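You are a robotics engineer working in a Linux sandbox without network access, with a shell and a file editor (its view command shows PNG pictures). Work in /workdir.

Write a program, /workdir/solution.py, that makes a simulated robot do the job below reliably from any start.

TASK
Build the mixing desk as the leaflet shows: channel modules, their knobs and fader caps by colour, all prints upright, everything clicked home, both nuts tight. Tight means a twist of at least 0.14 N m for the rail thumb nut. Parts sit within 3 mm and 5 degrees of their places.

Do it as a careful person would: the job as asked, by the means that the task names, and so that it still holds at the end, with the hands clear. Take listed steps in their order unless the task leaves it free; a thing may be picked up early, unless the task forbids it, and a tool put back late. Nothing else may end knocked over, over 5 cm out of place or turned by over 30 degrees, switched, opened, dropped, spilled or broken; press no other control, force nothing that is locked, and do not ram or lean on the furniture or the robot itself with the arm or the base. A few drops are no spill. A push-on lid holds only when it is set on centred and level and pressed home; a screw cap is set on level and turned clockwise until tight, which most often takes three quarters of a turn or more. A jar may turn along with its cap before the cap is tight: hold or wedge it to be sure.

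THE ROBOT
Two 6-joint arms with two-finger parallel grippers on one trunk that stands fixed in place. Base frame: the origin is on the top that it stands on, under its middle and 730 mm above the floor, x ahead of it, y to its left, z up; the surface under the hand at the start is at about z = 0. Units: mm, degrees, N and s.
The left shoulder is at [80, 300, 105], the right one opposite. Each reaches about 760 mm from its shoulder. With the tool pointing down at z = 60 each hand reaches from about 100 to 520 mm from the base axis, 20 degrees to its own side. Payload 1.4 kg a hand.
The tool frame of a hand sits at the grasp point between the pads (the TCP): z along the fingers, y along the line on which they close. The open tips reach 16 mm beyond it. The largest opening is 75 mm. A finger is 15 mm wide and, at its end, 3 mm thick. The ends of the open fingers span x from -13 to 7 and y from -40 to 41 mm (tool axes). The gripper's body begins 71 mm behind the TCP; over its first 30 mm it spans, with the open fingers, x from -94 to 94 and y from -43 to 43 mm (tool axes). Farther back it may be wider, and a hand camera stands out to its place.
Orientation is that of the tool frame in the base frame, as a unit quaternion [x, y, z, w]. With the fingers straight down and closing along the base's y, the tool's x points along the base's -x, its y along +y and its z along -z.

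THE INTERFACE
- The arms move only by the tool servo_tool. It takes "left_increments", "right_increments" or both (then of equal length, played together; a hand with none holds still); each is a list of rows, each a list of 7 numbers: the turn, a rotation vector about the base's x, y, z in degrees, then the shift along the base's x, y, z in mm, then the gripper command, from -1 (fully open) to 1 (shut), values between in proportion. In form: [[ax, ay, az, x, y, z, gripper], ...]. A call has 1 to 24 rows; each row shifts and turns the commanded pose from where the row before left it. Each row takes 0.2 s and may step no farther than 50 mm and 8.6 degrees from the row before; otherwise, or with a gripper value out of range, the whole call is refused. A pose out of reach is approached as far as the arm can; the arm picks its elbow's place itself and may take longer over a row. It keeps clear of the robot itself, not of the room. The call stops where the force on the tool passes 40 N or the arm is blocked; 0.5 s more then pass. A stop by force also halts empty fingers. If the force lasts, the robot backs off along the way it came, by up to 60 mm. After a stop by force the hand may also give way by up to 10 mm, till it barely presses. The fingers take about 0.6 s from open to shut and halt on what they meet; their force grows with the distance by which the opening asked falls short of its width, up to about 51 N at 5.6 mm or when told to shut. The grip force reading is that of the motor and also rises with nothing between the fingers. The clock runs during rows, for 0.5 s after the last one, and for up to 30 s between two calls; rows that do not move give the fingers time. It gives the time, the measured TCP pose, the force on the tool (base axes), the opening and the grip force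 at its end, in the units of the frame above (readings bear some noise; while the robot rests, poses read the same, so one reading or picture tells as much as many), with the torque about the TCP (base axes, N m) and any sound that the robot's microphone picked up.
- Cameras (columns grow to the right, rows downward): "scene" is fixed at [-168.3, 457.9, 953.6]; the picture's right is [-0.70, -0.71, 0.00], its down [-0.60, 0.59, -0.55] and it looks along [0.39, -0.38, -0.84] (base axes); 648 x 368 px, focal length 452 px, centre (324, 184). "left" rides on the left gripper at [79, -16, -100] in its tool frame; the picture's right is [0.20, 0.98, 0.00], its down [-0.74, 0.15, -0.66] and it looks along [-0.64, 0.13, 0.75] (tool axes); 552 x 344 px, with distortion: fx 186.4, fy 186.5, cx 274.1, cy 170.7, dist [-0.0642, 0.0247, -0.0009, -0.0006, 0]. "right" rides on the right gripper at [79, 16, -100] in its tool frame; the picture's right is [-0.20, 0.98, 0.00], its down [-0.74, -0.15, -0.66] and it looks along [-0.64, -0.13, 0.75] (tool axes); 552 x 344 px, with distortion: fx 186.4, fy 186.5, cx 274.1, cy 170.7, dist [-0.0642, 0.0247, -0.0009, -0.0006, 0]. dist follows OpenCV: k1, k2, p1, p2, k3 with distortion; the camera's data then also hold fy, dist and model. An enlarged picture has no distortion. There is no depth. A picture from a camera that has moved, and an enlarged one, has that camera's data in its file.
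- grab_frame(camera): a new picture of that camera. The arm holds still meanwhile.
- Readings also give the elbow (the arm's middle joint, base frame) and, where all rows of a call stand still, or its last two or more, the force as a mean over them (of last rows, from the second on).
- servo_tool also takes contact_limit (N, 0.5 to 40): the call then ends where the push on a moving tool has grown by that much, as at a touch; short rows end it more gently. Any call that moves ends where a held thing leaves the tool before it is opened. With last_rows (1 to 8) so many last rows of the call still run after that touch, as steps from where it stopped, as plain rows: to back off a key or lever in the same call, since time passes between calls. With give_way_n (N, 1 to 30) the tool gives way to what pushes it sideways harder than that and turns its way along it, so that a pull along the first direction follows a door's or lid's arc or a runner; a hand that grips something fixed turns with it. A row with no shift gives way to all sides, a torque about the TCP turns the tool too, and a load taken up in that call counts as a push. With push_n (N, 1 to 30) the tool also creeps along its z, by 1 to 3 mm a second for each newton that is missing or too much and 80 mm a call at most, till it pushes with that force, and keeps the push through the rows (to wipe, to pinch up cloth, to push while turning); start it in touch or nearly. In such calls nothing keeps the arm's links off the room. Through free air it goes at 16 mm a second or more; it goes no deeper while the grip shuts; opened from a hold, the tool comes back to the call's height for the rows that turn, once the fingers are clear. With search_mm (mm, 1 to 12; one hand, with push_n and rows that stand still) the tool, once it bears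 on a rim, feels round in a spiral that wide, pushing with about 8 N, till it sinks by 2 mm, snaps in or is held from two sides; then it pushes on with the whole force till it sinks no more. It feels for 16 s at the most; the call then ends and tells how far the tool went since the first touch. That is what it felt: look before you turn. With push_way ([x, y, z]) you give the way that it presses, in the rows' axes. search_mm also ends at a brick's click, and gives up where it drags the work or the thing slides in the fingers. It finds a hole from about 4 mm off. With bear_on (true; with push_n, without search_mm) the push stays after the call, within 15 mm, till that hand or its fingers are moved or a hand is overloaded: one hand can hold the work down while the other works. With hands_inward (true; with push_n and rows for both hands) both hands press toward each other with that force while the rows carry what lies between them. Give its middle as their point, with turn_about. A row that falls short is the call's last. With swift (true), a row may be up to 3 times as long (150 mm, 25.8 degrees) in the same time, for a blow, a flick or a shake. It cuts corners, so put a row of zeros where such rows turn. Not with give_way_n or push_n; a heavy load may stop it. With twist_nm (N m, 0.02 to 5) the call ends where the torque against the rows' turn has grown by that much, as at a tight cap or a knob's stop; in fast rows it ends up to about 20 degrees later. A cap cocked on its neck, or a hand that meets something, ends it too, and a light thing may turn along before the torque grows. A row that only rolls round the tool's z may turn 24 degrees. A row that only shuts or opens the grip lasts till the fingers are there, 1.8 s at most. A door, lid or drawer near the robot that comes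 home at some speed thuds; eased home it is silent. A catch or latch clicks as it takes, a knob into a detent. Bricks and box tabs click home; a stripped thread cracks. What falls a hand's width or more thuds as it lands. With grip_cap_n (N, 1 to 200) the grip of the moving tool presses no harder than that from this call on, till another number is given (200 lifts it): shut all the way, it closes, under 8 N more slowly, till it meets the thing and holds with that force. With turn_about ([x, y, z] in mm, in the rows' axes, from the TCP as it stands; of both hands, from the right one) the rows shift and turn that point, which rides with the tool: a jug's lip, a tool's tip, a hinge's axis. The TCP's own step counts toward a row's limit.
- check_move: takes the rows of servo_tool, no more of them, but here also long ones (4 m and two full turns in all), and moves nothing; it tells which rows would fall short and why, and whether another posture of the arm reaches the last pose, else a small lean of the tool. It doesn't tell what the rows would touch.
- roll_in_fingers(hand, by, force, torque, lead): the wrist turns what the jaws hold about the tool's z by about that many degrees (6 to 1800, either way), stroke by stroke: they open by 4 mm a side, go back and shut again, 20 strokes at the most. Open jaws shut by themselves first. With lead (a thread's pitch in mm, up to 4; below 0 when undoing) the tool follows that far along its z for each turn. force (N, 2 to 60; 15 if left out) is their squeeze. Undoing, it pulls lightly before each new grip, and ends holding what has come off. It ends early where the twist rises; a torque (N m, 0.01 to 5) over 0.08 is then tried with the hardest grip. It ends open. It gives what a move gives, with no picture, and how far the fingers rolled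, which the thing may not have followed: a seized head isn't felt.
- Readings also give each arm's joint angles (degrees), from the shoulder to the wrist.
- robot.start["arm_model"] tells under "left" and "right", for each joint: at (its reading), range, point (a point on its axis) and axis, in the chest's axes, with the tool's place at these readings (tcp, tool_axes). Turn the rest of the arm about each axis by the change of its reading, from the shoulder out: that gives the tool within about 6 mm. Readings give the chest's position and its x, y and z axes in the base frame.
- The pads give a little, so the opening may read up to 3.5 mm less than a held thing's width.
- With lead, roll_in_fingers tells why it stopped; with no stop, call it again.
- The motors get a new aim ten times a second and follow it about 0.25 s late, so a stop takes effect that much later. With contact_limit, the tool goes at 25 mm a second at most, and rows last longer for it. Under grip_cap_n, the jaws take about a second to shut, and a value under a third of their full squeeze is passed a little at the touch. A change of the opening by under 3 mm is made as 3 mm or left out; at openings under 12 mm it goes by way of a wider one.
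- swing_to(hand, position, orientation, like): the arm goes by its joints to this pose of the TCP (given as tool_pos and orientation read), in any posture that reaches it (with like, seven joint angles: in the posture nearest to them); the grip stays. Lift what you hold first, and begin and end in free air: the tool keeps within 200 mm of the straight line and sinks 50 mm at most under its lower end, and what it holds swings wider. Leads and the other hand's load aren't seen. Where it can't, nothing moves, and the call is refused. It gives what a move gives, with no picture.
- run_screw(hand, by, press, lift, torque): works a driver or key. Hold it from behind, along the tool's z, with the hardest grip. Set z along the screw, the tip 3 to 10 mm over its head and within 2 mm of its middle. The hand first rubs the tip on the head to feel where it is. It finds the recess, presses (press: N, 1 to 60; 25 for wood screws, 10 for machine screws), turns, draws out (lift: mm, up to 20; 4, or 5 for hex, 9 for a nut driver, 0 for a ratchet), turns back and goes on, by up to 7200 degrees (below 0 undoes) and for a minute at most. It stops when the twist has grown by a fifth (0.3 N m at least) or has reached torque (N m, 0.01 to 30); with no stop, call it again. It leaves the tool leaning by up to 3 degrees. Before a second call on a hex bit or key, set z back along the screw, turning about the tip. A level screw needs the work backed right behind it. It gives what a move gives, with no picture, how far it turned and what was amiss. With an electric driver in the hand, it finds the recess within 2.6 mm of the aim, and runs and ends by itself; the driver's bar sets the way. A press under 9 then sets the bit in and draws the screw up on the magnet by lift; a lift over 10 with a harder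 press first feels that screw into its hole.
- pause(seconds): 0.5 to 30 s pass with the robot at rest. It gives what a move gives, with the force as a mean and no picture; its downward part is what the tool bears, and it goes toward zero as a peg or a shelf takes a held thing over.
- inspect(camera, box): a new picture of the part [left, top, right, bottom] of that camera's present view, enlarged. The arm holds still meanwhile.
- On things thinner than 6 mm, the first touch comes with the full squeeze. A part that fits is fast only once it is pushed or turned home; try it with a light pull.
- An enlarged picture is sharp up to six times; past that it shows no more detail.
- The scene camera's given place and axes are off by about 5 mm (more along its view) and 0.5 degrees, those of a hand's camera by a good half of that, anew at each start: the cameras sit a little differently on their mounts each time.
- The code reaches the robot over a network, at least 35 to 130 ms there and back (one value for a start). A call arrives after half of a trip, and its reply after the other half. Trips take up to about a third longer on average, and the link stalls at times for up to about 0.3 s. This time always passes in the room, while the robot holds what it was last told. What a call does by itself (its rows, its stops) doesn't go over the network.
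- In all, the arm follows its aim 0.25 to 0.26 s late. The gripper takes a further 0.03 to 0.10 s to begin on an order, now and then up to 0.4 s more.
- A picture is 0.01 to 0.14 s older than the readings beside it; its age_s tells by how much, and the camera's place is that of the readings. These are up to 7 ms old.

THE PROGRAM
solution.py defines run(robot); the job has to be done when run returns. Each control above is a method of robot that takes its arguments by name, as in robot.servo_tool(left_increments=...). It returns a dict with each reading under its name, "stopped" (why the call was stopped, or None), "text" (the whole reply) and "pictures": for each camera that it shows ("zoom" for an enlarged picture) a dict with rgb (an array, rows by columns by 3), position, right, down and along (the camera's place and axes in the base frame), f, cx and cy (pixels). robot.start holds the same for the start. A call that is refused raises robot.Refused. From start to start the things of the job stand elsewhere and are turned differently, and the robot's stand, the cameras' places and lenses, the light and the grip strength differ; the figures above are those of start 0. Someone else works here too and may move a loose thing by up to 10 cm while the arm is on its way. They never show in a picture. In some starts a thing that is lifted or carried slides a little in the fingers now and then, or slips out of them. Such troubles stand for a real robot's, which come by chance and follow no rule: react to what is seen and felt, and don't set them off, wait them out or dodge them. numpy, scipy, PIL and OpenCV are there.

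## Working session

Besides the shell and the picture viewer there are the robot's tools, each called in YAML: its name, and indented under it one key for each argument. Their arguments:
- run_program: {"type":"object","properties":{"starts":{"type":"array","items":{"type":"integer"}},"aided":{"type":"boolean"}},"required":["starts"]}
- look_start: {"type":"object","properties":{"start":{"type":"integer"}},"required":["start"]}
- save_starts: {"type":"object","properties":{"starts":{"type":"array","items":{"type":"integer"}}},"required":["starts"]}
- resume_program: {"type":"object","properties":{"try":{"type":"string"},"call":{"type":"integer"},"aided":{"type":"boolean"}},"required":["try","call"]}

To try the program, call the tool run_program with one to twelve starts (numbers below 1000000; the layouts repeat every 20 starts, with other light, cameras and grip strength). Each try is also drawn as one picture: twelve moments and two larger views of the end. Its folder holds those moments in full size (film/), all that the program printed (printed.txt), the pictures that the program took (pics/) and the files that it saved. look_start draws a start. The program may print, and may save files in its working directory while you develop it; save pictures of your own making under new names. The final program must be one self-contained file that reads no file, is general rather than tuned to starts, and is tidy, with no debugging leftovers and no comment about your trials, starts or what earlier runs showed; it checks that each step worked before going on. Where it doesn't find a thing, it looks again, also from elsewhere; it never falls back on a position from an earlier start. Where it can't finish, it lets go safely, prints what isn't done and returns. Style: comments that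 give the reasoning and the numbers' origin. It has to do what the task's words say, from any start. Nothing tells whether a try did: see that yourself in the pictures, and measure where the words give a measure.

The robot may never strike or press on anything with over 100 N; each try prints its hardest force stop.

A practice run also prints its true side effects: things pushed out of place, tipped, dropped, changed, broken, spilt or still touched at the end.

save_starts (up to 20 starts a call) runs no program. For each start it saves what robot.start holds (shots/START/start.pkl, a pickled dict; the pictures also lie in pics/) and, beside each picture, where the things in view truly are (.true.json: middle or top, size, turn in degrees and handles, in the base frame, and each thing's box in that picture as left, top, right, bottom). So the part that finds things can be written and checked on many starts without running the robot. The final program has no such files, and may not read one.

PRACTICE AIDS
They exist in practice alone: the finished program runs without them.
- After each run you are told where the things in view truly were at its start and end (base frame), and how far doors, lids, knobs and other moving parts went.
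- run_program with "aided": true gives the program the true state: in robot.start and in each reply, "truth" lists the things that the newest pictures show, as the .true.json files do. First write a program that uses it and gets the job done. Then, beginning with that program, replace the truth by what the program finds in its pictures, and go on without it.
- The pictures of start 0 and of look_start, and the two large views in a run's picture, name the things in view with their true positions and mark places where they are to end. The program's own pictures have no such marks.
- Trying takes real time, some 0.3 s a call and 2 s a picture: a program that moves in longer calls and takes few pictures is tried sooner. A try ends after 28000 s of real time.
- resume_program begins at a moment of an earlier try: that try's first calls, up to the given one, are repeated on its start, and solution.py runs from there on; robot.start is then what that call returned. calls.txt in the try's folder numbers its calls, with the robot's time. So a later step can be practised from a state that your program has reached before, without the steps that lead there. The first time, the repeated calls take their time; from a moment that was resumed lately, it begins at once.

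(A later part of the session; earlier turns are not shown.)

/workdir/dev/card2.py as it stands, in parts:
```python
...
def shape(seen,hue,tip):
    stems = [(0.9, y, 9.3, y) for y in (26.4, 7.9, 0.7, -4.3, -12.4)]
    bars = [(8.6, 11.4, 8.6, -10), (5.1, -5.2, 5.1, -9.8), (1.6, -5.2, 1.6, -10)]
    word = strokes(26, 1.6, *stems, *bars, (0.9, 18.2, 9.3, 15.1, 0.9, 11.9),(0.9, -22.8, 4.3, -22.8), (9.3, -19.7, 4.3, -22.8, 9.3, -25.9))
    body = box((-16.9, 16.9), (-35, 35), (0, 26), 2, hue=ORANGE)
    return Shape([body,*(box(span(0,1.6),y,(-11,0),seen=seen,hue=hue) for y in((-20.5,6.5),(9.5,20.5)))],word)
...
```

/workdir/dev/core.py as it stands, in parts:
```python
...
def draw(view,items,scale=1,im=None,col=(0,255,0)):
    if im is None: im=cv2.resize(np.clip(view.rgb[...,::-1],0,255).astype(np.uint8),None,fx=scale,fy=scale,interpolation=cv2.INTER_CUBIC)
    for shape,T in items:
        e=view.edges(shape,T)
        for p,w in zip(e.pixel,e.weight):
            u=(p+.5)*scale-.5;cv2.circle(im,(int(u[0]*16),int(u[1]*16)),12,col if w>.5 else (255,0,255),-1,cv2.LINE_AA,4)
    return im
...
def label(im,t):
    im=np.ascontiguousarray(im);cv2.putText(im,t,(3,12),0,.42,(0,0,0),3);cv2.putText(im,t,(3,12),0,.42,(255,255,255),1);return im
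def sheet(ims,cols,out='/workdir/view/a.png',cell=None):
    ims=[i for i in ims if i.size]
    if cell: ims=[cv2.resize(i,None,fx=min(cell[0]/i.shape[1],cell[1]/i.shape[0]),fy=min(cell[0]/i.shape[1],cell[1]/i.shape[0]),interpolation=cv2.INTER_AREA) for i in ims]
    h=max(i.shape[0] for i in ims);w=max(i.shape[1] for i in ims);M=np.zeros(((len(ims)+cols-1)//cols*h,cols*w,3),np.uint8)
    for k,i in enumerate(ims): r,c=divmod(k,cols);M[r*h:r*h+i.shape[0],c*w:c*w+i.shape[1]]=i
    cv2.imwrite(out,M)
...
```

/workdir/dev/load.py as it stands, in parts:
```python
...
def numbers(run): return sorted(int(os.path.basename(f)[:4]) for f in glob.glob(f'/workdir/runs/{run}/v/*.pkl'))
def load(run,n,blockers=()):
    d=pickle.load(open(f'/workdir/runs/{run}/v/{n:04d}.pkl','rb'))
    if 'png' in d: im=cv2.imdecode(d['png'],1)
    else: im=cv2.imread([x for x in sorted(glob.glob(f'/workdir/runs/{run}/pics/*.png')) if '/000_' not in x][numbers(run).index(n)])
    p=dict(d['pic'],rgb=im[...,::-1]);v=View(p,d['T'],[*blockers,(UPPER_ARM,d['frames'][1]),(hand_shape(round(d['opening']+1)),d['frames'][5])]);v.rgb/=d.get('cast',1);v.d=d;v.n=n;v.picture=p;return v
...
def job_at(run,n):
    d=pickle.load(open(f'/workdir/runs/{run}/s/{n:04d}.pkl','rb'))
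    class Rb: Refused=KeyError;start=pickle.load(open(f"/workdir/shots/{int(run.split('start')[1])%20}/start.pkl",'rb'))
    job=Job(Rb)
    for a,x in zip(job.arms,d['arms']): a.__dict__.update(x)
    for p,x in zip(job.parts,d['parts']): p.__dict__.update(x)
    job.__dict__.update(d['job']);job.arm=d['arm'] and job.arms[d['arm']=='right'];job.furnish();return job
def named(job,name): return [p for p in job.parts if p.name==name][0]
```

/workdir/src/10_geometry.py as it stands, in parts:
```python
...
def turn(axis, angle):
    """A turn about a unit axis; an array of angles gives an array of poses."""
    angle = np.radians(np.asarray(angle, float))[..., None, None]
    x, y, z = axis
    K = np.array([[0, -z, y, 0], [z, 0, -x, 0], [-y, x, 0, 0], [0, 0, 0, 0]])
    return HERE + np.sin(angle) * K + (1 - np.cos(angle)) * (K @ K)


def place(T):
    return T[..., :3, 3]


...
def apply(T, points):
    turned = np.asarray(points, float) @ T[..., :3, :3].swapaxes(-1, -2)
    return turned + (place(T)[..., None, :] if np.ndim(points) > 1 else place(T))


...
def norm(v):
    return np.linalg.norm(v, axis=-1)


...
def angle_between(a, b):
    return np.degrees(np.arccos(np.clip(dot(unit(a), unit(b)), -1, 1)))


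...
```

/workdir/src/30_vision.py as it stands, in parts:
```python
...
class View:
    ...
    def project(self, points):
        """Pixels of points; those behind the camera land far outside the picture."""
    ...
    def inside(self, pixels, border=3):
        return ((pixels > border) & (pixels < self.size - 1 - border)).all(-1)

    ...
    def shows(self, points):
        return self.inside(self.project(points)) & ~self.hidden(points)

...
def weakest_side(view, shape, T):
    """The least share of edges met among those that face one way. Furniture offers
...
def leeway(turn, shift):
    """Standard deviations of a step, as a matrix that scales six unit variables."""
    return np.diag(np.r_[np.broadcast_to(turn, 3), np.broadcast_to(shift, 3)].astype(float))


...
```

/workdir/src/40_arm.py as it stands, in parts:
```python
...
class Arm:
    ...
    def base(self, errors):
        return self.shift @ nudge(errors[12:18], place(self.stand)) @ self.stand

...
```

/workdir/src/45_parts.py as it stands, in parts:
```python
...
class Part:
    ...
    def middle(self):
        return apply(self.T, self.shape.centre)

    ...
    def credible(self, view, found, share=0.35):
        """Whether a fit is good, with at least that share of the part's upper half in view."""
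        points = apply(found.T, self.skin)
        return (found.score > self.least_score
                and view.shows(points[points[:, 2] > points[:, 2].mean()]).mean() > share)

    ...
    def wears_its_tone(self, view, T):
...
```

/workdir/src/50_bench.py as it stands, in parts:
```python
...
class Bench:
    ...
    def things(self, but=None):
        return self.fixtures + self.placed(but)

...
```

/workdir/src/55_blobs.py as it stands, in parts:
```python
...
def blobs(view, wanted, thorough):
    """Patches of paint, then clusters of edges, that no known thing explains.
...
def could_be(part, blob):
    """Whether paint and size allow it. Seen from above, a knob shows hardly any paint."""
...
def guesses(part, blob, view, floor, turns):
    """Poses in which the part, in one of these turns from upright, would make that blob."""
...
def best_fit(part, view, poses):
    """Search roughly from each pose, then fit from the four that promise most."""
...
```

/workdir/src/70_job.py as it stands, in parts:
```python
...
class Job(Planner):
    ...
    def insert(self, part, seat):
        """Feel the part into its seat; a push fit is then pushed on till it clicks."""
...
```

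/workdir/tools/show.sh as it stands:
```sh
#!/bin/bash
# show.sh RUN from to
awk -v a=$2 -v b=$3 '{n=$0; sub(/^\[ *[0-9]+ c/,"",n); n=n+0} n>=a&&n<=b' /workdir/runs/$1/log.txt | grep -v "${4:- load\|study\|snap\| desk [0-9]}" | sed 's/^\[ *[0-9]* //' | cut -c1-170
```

View /workdir/runs/028_start97/film.png

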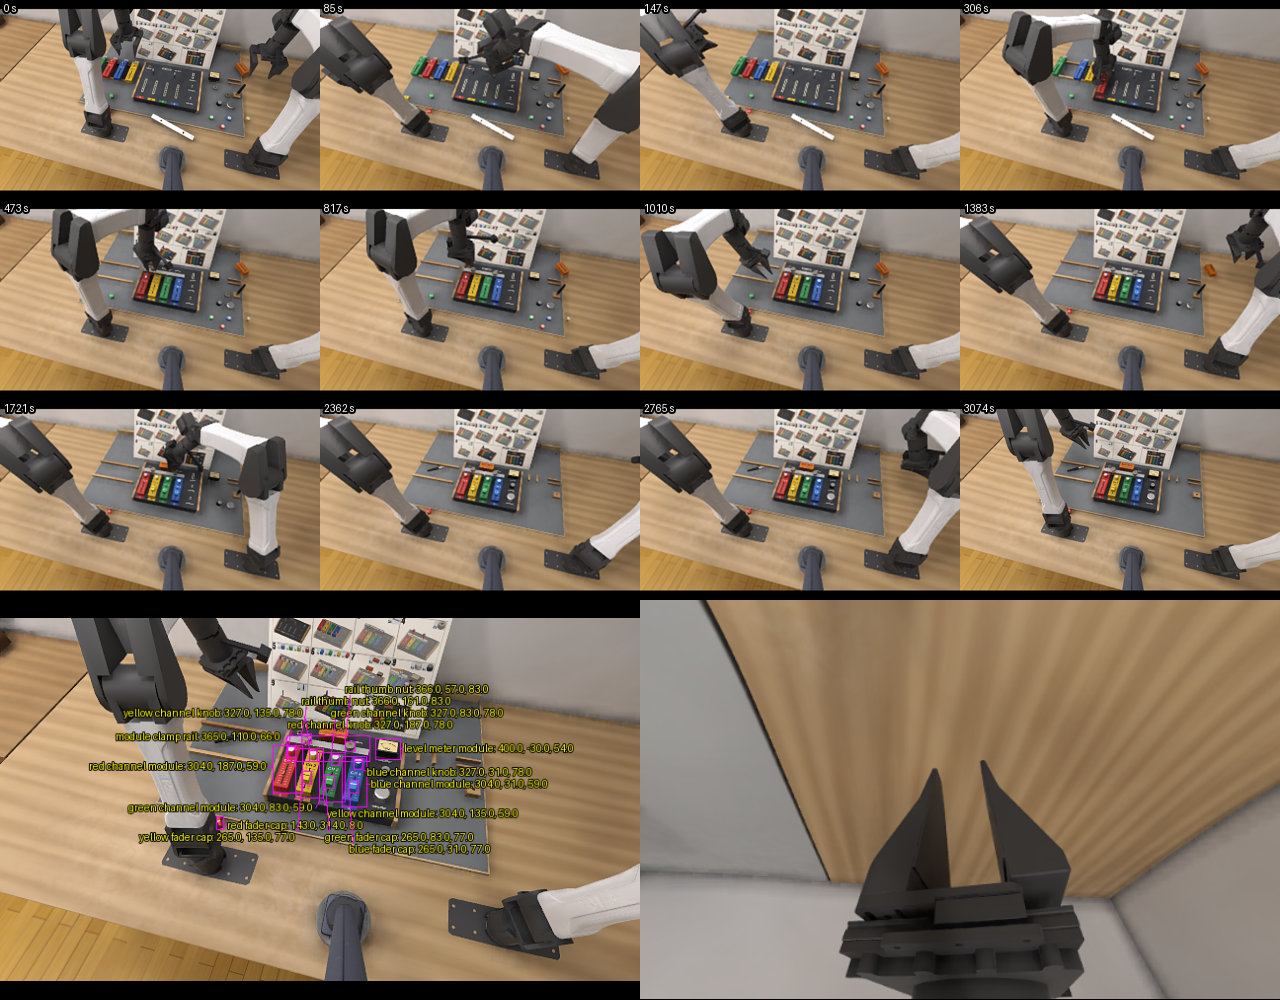

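```bash
cd /workdir; cat > /tmp/c.py <<'E'
import sys;sys.path.insert(0,'/workdir/dev')
from load import *
run='028_start97';job=job_at(run,619);p=named(job,'red fader cap');print(p.T,[place(a.base(a.errors)) for a in job.arms])
ims=[]
for n in (102,633,664,668,678,680):
    v=load(run,n,job.fixtures);f=fit([(p.shape,p.T)],v,leeway(6,5));print(n,f.score,apply(f.T,p.shape.centre),angle_between(f.T[:3,2],Z),v.eye)
    ims.append(label(draw(v,[(p.shape,f.T)]),str(n)))
sheet(ims,3,cell=(460,287))
E
python /tmp/c.py; grep -n "aerial" runs/028_start97/log.txt | cut -c1-150 | head -60
```

```text
[[  -0.78    0.46   -0.41 -181.44]
 [  -0.41   -0.89   -0.22  235.69]
 [  -0.47   -0.01    0.88  -45.78]
 [   0.      0.      0.      1.  ]] [array([-260.86,  225.74,   53.06]), array([-260.98, -369.35,   53.24])]
102 0.8590892937081192 [-184.77  233.99  -38.62] 28.085557005623166 [-218.68  453.28  199.91]
633 0.8752328107088345 [-187.7   240.44  -38.63] 25.809476156479075 [-170.56   28.36  224.17]
664 0.9322626609111854 [-188.99  236.94  -36.9 ] 24.675323112834 [-194.67  364.62  214.92]
668 0.8861723825305658 [-186.95  239.77  -36.32] 24.923196651504014 [-185.58   30.69  137.19]
678 0.8906874696233625 [-189.93  241.32  -36.41] 25.379315423470576 [-57.52 178.46 224.04]
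680 0.8530663255677403 [-187.04  235.86  -38.72] 25.658810766242784 [-195.41  399.41  180.57]
15:[  243 c75] study aerial 75 True [  22.8 -319.1   24.4] tilt 1.4 ev [110.  14.]
29:[  324 c110] study aerial 110 True [  22.7 -320.5   24.1] tilt 1.0 ev [208.  -3.]
554:[ 3183 c1110] snapshot 1110 aerial
555:[ 3187 c1110] choose aerial left cost 6.1 lean 41 w 12.2 hold [-3.9  6.7 34.2] 40
556:[ 3206 c1114] study aerial 1114 True [  31.1 -324.2   22. ] tilt 0.3 ev [306. -36.]
557:[ 3209 c1114] choose aerial right cost 6.8 lean 40 w 12.2 hold [-9.   2.4 36.1] 40
558:[ 3227 c1118] study aerial 1118 True [  28.2 -321.4   22. ] tilt 0.8 ev [414. -14.]
560:[ 3236 c1123] SEAT aerial lean 42 q [56. 46. 53. 36.  7. 11.]
713:[ 3515 c1257] PRINT aerial: it does not go in
715:[ 3526 c1261] PUT aerial lean 41 at [ -36.4 -235.   -27.2] tilt 82.0
718:[ 3564 c1276] snapshot 1276 aerial
719:[ 3564 c1276] SURVEY 1 aerial [ -80.2 -234.6  -24.1]
720:[ 3594 c1293] study aerial 1293 True [ -54.2 -251.5   18.8] tilt 33.7 ev [68. 26.]
721:[ 3599 c1295] study aerial 1295 False [ -54.2 -251.5   18.8] tilt 33.7 ev [68. 26.]
722:[ 3641 c1310] study aerial 1310 True [   9.8 -121.3   73.3] tilt 35.5 ev [87. 20.]
723:[ 3646 c1312] study aerial 1312 False [   9.8 -121.3   73.3] tilt 35.5 ev [87. 20.]
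724:[ 3655 c1316] study aerial 1316 True [ -64.4 -237.6   28.5] tilt 30.5 ev [73. 30.]
725:[ 3659 c1318] study aerial 1318 False [ -64.4 -237.6   28.5] tilt 30.5 ev [73. 30.]
726:[ 3691 c1331] study aerial 1331 True [  15.7 -115.3   66.5] tilt 36.4 ev [91. 14.]
727:[ 3695 c1333] study aerial 1333 False [  15.7 -115.3   66.5] tilt 36.4 ev [91. 14.]
728:[ 3712 c1339] study aerial 1339 True [ -74.8 -204.6   -8. ] tilt 65.7 ev [72. 11.]
729:[ 3717 c1341] study aerial 1341 False [ -74.8 -204.6   -8. ] tilt 65.7 ev [72. 11.]
730:[ 3743 c1354] study aerial 1354 True [  65.9 -157.1  -37.3] tilt 92.4 ev [37. 40.]
731:[ 3774 c1365] study aerial 1365 True [ -82.2 -233.8  -33.4] tilt 90.9 ev [94. 23.]
732:[ 3782 c1368] study aerial 1368 True [ -81.2 -236.4  -33.2] tilt 92.2 ev [197.  25.]
733:[ 3787 c1370] study aerial 1370 True [ -81.6 -235.9  -33.5] tilt 91.7 ev [291.  30.]
734:[ 3791 c1370] choose aerial left cost 17.1 lean 8 w 12.2 hold [-0. 17. 25.] 90
735:[ 3808 c1374] study aerial 1374 True [ -80.5 -235.   -33.4] tilt 91.9 ev [396.  62.]
737:[ 3817 c1379] PUT aerial lean 0 at [ 67.  276.9 -30.6] tilt 90.0
739:[ 3847 c1391] snapshot 1391 aerial
740:[ 3847 c1391] SURVEY 1 aerial [ 46.4 313.8 -32.8]
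741:[ 3866 c1402] study aerial 1402 True [ 51.5 307.2   2.6] tilt 32.5 ev [79. -5.]
742:[ 3870 c1404] study aerial 1404 False [ 51.5 307.2   2.6] tilt 32.5 ev [79. -5.]
743:[ 3903 c1420] study aerial 1420 True [ 63.  300.2  17.5] tilt 29.9 ev [87.  6.]
744:[ 3907 c1422] study aerial 1422 False [ 63.  300.2  17.5] tilt 29.9 ev [87.  6.]
745:[ 4126 c1528] PRINT aerial: it is not to be found
747:[ 4154 c1532] snapshot 1532 aerial
748:[ 4154 c1532] SURVEY 1 aerial [ 63.  300.2  17.5]
749:[ 4177 c1545] study aerial 1545 True [ 52.8 308.  -12.1] tilt 61.7 ev [90. 31.]
750:[ 4182 c1547] study aerial 1547 False [ 52.8 308.  -12.1] tilt 61.7 ev [90. 31.]
751:[ 4209 c1560] study aerial 1560 True [ 51.9 307.5   2.9] tilt 32.4 ev [78. 14.]
752:[ 4213 c1562] study aerial 1562 False [ 51.9 307.5   2.9] tilt 32.4 ev [78. 14.]
753:[ 4242 c1578] study aerial 1578 True [ -29.7 -132.8    1.2] tilt 87.1 ev [49. 40.]
754:[ 4388 c1650] PRINT aerial: it is not to be found
756:[ 4426 c1654] snapshot 1654 aerial
757:[ 4426 c1654] SURVEY 1 aerial [ 51.9 307.5   2.9]
758:[ 4506 c1692] study aerial 1692 True [ 53.6 303.  -17.3] tilt 81.4 ev [74. 28.]
759:[ 4513 c1695] study aerial 1695 False [ 53.6 303.  -17.3] tilt 81.4 ev [74. 28.]
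760:[ 4534 c1704] study aerial 1704 True [ 52.3 313.6 -18. ] tilt 62.7 ev [79. 34.]
761:[ 4539 c1706] study aerial 1706 False [ 52.3 313.6 -18. ] tilt 62.7 ev [79. 34.]
762:[ 4698 c1790] PRINT aerial: it is not to be found
764:[ 4705 c1794] snapshot 1794 aerial
765:[ 4705 c1794] SURVEY 1 aerial [ 52.3 313.6 -18. ]
766:[ 4735 c1811] study aerial 1811 True [ 50.8 304.2 -17.2] tilt 59.6 ev [87. 30.]
767:[ 4738 c1813] study aerial 1813 False [ 50.8 304.2 -17.2] tilt 59.6 ev [87. 30.]
768:[ 4764 c1827] study aerial 1827 True [ 65.7 313.  -12. ] tilt 61.4 ev [68. 16.]
769:[ 4768 c1829] study aerial 1829 False [ 65.7 313.  -12. ] tilt 61.4 ev [68. 16.]
770:[ 4780 c1836] study aerial 1836 False [ 57.4 301.3 -33.6] tilt 88.5 ev [0. 0.]
771:[ 4791 c1842] study aerial 1842 True [ 58.7 303.  -29.1] tilt 83.8 ev [72. 34.]
772:[ 4796 c1844] study aerial 1844 False [ 58.7 303.  -29.1] tilt 83.8 ev [72. 34.]
```

View /workdir/view/a.png

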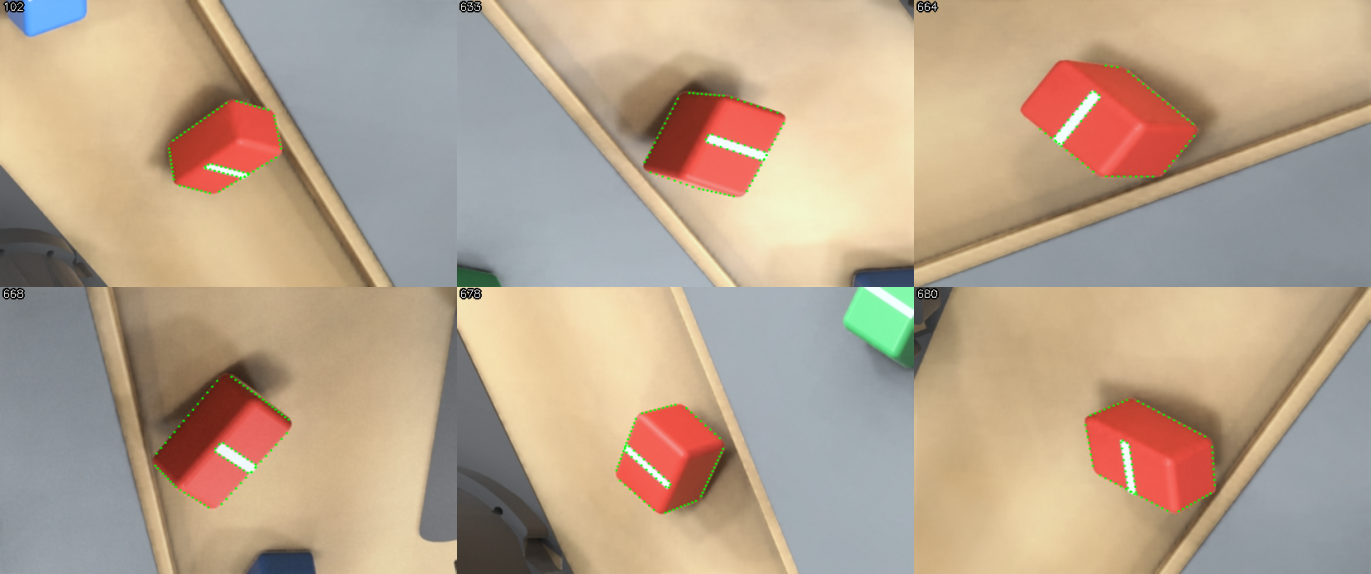

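```bash
cd /workdir; grep -n "blue module\|PRINT\|meter" runs/028_start95/log.txt | cut -c1-150 | awk 'NR<22||/meter/' | head -48
```

```text
18:[  300 c98] study blue module 96 True [ 36.8 261.7 -15.3] tilt 0.5 ev [237. 153. 151. 112.]
19:[  303 c99] study blue module 99 True [ 38.  261.8 -16. ] tilt 0.6 ev [617. 331. 323. 209.]
32:[  929 c221] study meter 221 True [ 104.1 -208.1  -14.1] tilt 0.6 ev [252.  69.  69.  93.]
111:[ 1175 c322] snapshot 322 blue module
112:[ 1176 c322] choose blue module left cost 2.8 lean 29 w 34.6 hold [-6.   0.  20.4] 30
113:[ 1180 c324] study blue module 324 True [ 41.1 260.9 -16.1] tilt 0.6 ev [966. 505. 488. 346.]
115:[ 1193 c331] SEAT blue module lean 30 q [-61.  42.  59.  60. -23. -58.]
117:[ 1196 c332] PRINT blue module: stopped in row 6 (left hand): the held thing left the tool; the commanded pose is now the measured one
119:[ 1207 c339] snapshot 339 blue module
120:[ 1207 c339] SURVEY 1 blue module [ 41.4 119.3  91.6]
121:[ 1211 c341] study blue module 341 True [ 42.3 172.3 -19.2] tilt 53.5 ev [340. 151. 138. 199.]
122:[ 1213 c342] study blue module 342 True [ 42.1 171.6 -20.6] tilt 42.5 ev [725. 298. 267. 280.]
123:[ 1213 c342] PRINT blue module: no hand can get at it
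125:[ 1219 c345] snapshot 345 blue module
126:[ 1219 c345] SURVEY 1 blue module [ 42.1 171.6 -20.6]
127:[ 1222 c347] study blue module 347 True [ 42.5 172.  -20.6] tilt 42.3 ev [336. 170. 155. 146.]
128:[ 1225 c348] study blue module 348 True [ 42.5 171.8 -19.7] tilt 42.1 ev [749. 314. 301. 221.]
129:[ 1230 c350] study blue module 350 True [ 42.9 171.1 -19.3] tilt 42.3 ev [1149.  465.  444.  380.]
130:[ 1231 c350] PRINT blue module: no hand can get at it
132:[ 1238 c353] snapshot 353 blue module
133:[ 1238 c353] SURVEY 1 blue module [ 42.9 171.1 -19.3]
552:[ 3245 c1038] snapshot 1038 meter
553:[ 3246 c1038] choose meter right cost 0.0 lean 1 w 38 hold [ 0.  0. 24.] 0
554:[ 3254 c1041] study meter 1041 False [ 104.1 -208.1  -14.1] tilt 0.6 ev [252.  69.  69.  93.]
555:[ 3254 c1041] PRINT meter: it is no longer where it was
557:[ 3288 c1046] snapshot 1046 meter
558:[ 3288 c1046] SURVEY 1 meter [ 104.1 -208.1  -14.1]
561:[ 4467 c1246] PRINT meter: it is not to be found
563:[ 4504 c1250] snapshot 1250 meter
564:[ 4504 c1250] SURVEY 1 meter [ 104.1 -208.1  -14.1]
```

```bash
cd /workdir; python - <<'E'
import cv2,glob
f=sorted(glob.glob('runs/028_start95/film/*'));print(f)
a=cv2.imread(f[-1]);b=cv2.imread(f[11]);print(a.shape,b.shape)
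cv2.imwrite('view/a.png',cv2.resize(b,None,fx=2,fy=2,interpolation=cv2.INTER_CUBIC))
E
```

```text
['runs/028_start95/film/00_0s.png', 'runs/028_start95/film/01_65s.png', 'runs/028_start95/film/02_150s.png', 'runs/028_start95/film/03_242s.png', 'runs/028_start95/film/04_383s.png', 'runs/028_start95/film/05_740s.png', 'runs/028_start95/film/06_914s.png', 'runs/028_start95/film/07_1254s.png', 'runs/028_start95/film/08_1542s.png', 'runs/028_start95/film/09_1901s.png', 'runs/028_start95/film/10_2607s.png', 'runs/028_start95/film/11_2800s.png']
(400, 640, 3) (400, 640, 3)
```

View /workdir/view/a.png

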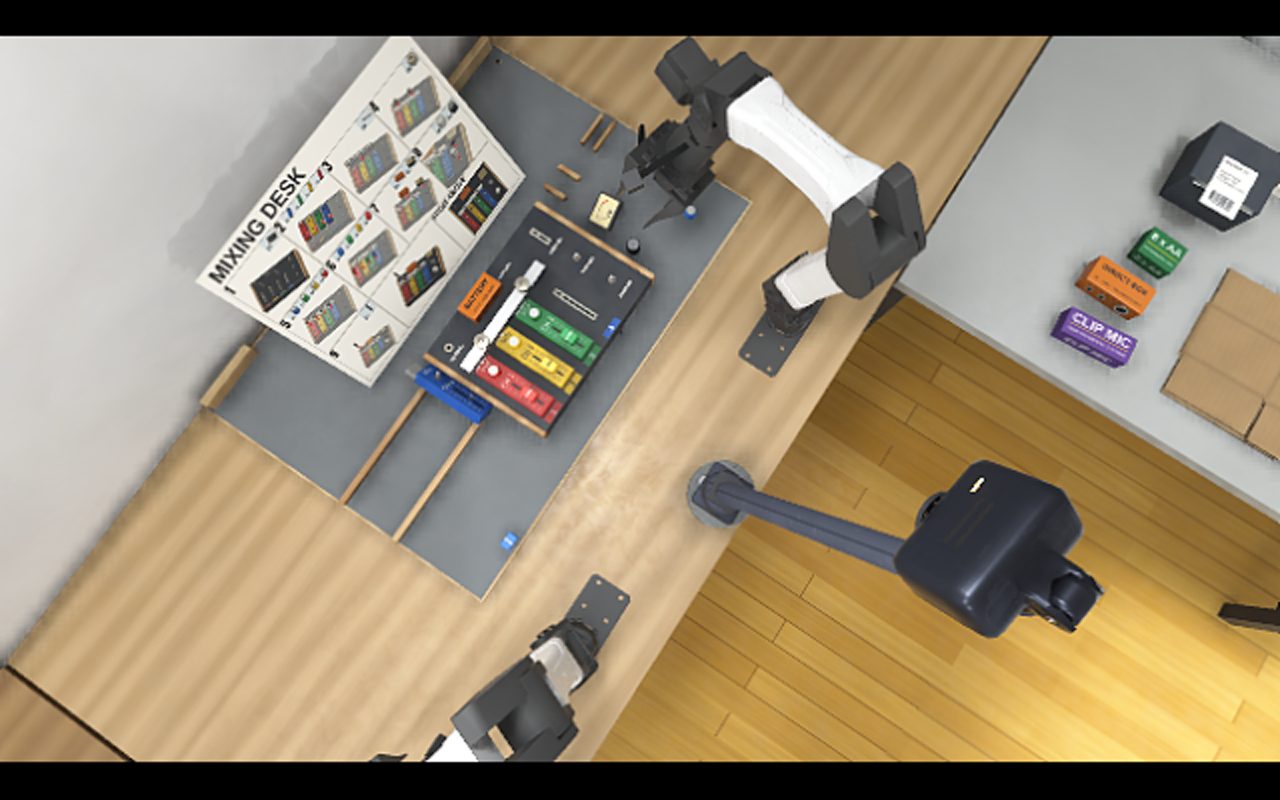

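```bash
cd /workdir; cat > /tmp/c.py <<'E'
import sys;sys.path.insert(0,'/workdir/dev')
from load import *
run='028_start95';job=job_at(run,1046);p=named(job,'meter');P=np.array([15,-203,-23.]);ims=[]
for n in numbers(run):
    if n<1046 or len(ims)>=6: continue
    v=load(run,n,job.things(but=p))
    if not(v.shows(P[None])[0] and v.inside(v.project(P),40)): continue
    if v.focal[0]<200:
        B=[b for b in blobs(v,job.in_reach,False) if norm(v.project(b.middle)-v.project(P))<40];print(n,'wide',[(b.tone,b.middle.round(),round(b.radius),could_be(p,b)) for b in B]);continue
    if not B: continue
    b=[b for b in B if could_be(p,b)];
    if not b: continue
    b=b[0];out=[]
    for turns in (p.rests[:1],p.rests[1:]):
        f=best_fit(p,v,guesses(p,b,v,job.floor,turns));out.append(f)
        print('  ',n,round(v.focal[0]),'%.2f %.0f'%(f.score,f.length),apply(f.T,p.shape.centre).round(),round(angle_between(f.T[:3,2],Z)),p.credible(v,f,.7),p.wears_its_tone(v,f.T),round(weakest_side(v,p.shape,f.T),2))
    ims.append(label(draw(v,[(p.shape,max(out,key=merit).T)]),str(n)))
sheet(ims,3,cell=(460,287))
E
python /tmp/c.py
```

```text
1048 wide [(None, array([  15., -209.,  -38.]), 40, np.True_)]
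   1049 924 0.77 564 [  15. -201.  -20.] 15 True False 0.94
   1049 924 0.85 526 [  15. -202.  -19.] 24 True False 0.93
1051 wide [(None, array([   2., -197.,  -38.]), 124, np.False_)]
1054 wide [(None, array([  -9., -196.,  -38.]), 116, np.False_)]
1064 wide [(None, array([  29., -164.,  -38.]), 145, np.False_)]
1068 wide [(None, array([  38., -221.,  -38.]), 38, np.True_)]
   1079 1109 0.21 564 [  26. -207.  -19.] 10 False False 0.14
   1079 1109 0.41 194 [  22. -210.  -17.] 88 False False 0.18
1082 wide [(None, array([   4., -195.,  -38.]), 119, np.False_)]
1090 wide [(None, array([  38., -195.,  -38.]), 90, np.False_)]
1097 wide [(None, array([  33., -199.,  -38.]), 83, np.False_)]
1101 wide [(None, array([  43., -184.,  -38.]), 101, np.False_), (None, array([ -52., -198.,  -38.]), 8, np.False_)]
1135 wide [(None, array([ -38., -196.,  -38.]), 90, np.False_)]
1145 wide [(None, array([  18., -225.,  -38.]), 48, np.True_)]
1151 wide [(None, array([  18., -225.,  -38.]), 48, np.True_)]
1252 wide [(None, array([  22., -208.,  -38.]), 44, np.True_)]
   1253 733 0.89 564 [  14. -202.  -18.] 23 True False 0.91
   1253 733 0.88 564 [  14. -202.  -18.] 24 True False 0.91
1269 wide []
1275 wide [(None, array([  33., -198.,  -38.]), 83, np.False_)]
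1281 wide []
1292 wide [(None, array([  38., -196.,  -38.]), 91, np.False_)]
1301 wide [(None, array([  39., -195.,  -38.]), 91, np.False_)]
1317 wide [(None, array([  15., -202.,  -38.]), 40, np.True_)]
   1325 696 0.77 564 [  13. -199.  -17.] 19 True False 0.72
   1325 696 0.84 530 [  15. -201.  -20.] 23 True False 0.89
1327 wide [(None, array([  34., -204.,  -38.]), 47, np.True_)]
1336 wide [(None, array([   1., -196.,  -38.]), 123, np.False_)]
```

View /workdir/view/a.png

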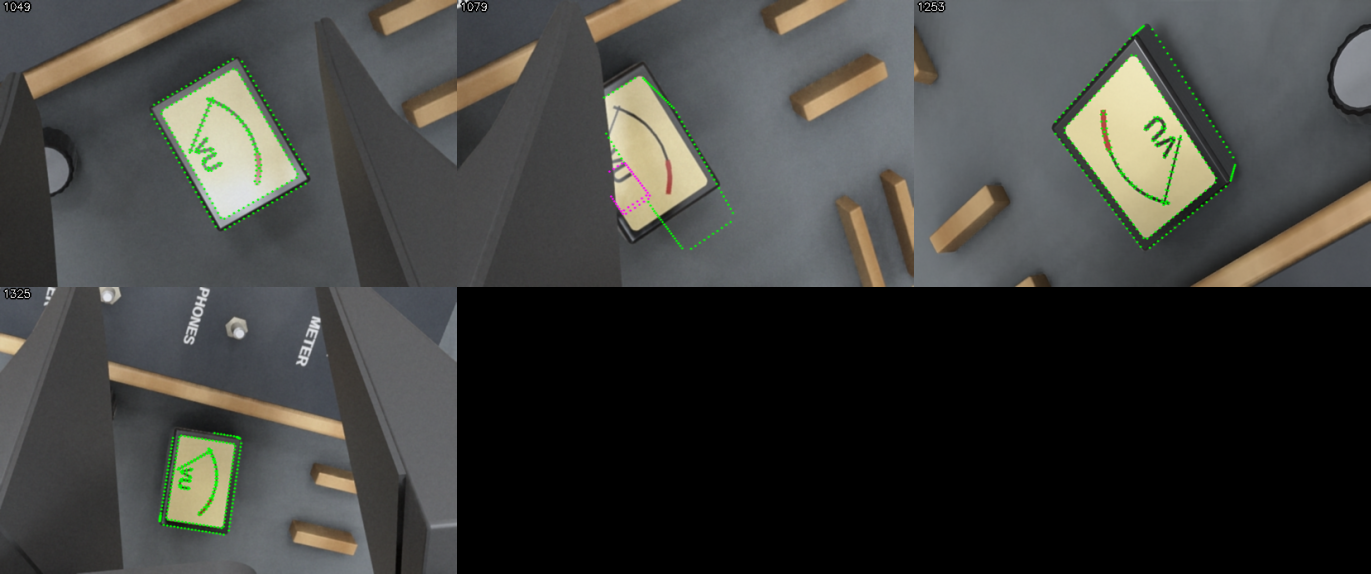

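```bash
cd /workdir; cat > /tmp/c.py <<'E'
import sys;sys.path.insert(0,'/workdir/dev')
from load import *
run='028_start97';job=job_at(run,1391);p=named(job,'aerial');P=np.array([52,308,-33.]);ims=[];B=[]
for n in numbers(run):
    if n<1391 or len(ims)>=6: continue
    v=load(run,n,job.things(but=p))
    if not(v.shows(P[None])[0] and v.inside(v.project(P),40)): continue
    if v.focal[0]<200:
        B=[b for b in blobs(v,job.in_reach,True) if norm(v.project(b.middle)-v.project(P))<40];print(n,'wide',[(b.tone,b.middle.round(),round(b.radius),round(b.way),could_be(p,b)) for b in B]);continue
    b=[b for b in B if could_be(p,b)];
    if not b: continue
    b=b[0];out=[]
    for turns in (p.rests[1:],[turn(axis, angle) for axis in (X, Y) for angle in range(30, 360, 30)]):
        f=best_fit(p,v,guesses(p,b,v,job.floor,turns));out.append(f)
        print('  ',n,round(v.focal[0]),'%.2f %.0f'%(f.score,f.length),apply(f.T,p.shape.centre).round(),round(angle_between(f.T[:3,2],Z)),p.credible(v,f,.7),p.wears_its_tone(v,f.T),round(weakest_side(v,p.shape,f.T),2))
    ims.append(label(draw(v,[(p.shape,out[0].T)]),str(n)))
sheet(ims,3,cell=(460,287))
E
python /tmp/c.py; tools/show.sh 028_start97 1122 1180 | cut -c1-140
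```

```text
1393 wide [(None, array([ 56., 300., -38.]), 50, 120, np.True_)]
1395 wide [(None, array([ 43., 329., -38.]), 25, 133, np.False_)]
1401 wide [(None, array([ 55., 301., -38.]), 50, 121, np.True_)]
   1402 527 0.63 205 [ 54. 302. -22.] 88 True True 0.45
   1402 527 0.70 214 [ 52. 307.   5.] 31 True True 0.58
   1404 610 0.80 163 [ 58. 297. -21.] 89 True True 0.72
   1404 610 0.58 253 [ 65. 286. -10.] 149 False True 0.31
1406 wide [(None, array([ 63., 285., -38.]), 31, 113, np.True_)]
   1407 613 0.58 193 [ 60. 291. -29.] 90 False True 0.29
   1407 613 0.69 250 [ 67. 277. -14.] 151 True False 0.57
   1416 664 0.49 184 [ 63. 286. -32.] 91 False True 0.34
   1416 664 0.69 156 [ 51. 330.  14.] 24 False True 0.29
1419 wide [(None, array([ 54., 300., -38.]), 50, 121, np.True_)]
   1420 578 0.37 115 [ 57. 300. -37.] 89 False True 0.37
   1420 578 0.72 231 [ 63. 300.  16.] 30 True True 0.51
   1422 495 0.65 243 [ 50. 300. -23.] 89 True True 0.5
   1422 495 0.77 213 [ 32. 291.  11.] 34 True True 0.56
c1123] SEAT aerial lean 42 q [56. 46. 53. 36.  7. 11.]
c1125]   at [-0.6  3.5 28.4] tilt [ 0.1 -0.4]  F [-1. -2. -1.] err [ 3.1  5.2 -1.3] t2
c1127]   at [-0.6 -1.2 14.5] tilt [-0.3  0.6]  F [ 2.  3. -0.] err [ 3.5  5.6 -2.2] t1
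c1129]   at [ 0.5  1.4 21.8] tilt [0.2 0.3]  F [-2. -1. -2.] err [ 3.5  5.  -2. ] t2
c1131]   at [-0.5 -1.  14.7] tilt [0.3 0.3]  F [1. 1. 1.] err [ 3.4  5.5 -1. ] t2
c1133]   at [ 2.5 -1.3 20.9] tilt [ 0.1 -0.3]  F [1. 0. 0.] err [ 4.1  5.4 -0.9] t2
c1135]   at [-0.9 -0.  16.3] tilt [-0.2  0.1]  F [-2. -3. -2.] err [ 2.9  4.8 -2.5] t2
c1140]   touch False -1.9:4 -2.2:4 -2.6:6 -2.9:7 side [0.6 0. ] F [-1. -1.]
c1141]   press False -2.7:12 side [-1.2 -2.3] F [0. 1.]
c1142]   at [-0.5  1.1 13.6] tilt [ 0.4 -0. ]  F [ 0.  1. 12.] err [ 3.3  5.6 -1.1] t3
c1146]   draw_out False 3.5:1 4.0:3 4.7:-0 5.6:-1 side [0.2 1.5] F [ 1. -1.]
c1147]   at [-1.1  0.1 15.3] tilt [ 0.6 -0.3]  F [ 1. -1. -1.] err [ 3.5  5.5 -0.5] t3
c1149]   at [-0.8  0.6 20.1] tilt [0.1 0. ]  F [-1. -2. -0.] err [ 4.   5.2 -0.6] t2
c1151]   at [-1.   0.1 18.1] tilt [-0.1  0.1]  F [-1.  1. -0.] err [ 2.9  4.8 -0.7] t2
c1153]   at [-0.3 -0.2 17.2] tilt [-0.1  0.2]  F [-2. -3. -1.] err [ 3.6  5.6 -1.5] t2
c1157]   touch False -0.4:4 -1.2:6 -1.4:7 side [ 0.3 -0. ] F [-1. -1.]
c1158]   press False -3.1:12 side [-2.3 -1.4] F [2. 1.]
c1159]   at [-1.1  0.5 15.3] tilt [ 1.6 -0. ]  F [ 2.  1. 12.] err [1.7 5.3 0.5] t3
c1161]   draw_out False 3.8:4 4.5:2 side [1.8 1.7] F [-0. -0.]
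c1162]   at [-0.7  0.7 15.7] tilt [ 2.  -0.4]  F [-0. -0.  2.] err [ 1.9  4.4 -0.1] t3
c1164]   at [ 1.3 -0.6 15.9] tilt [0.2 0.3]  F [ 2.  2. -0.] err [2.3 5.  0.1] t2
c1166]   at [ 0.4 -1.3 17. ] tilt [-0.1  0.6]  F [-1. -1. -1.] err [2.5 4.5 0.2] t2
c1168]   at [ 0.3 -1.5 16.5] tilt [-0.3 -0. ]  F [-2. -3. -1.] err [ 2.1  4.4 -1.2] t2
c1170]   at [ 1.   0.6 20.1] tilt [-0.  -0.2]  F [-1. -2. -0.] err [ 2.7  4.4 -0.6] t3
c1172]   at [-1.2 -1.3 15. ] tilt [-0.4 -0. ]  F [1. 2. 1.] err [ 2.6  4.6 -0.7] t2
c1174]   at [ 0.   1.2 21.1] tilt [ 0.1 -0.1]  F [-1. -1. -0.] err [ 2.8  4.8 -0.6] t2
c1176]   at [-1.2 -0.4 15.2] tilt [-0.4  0.1]  F [1. 2. 0.] err [ 2.7  4.5 -0.6] t2
```

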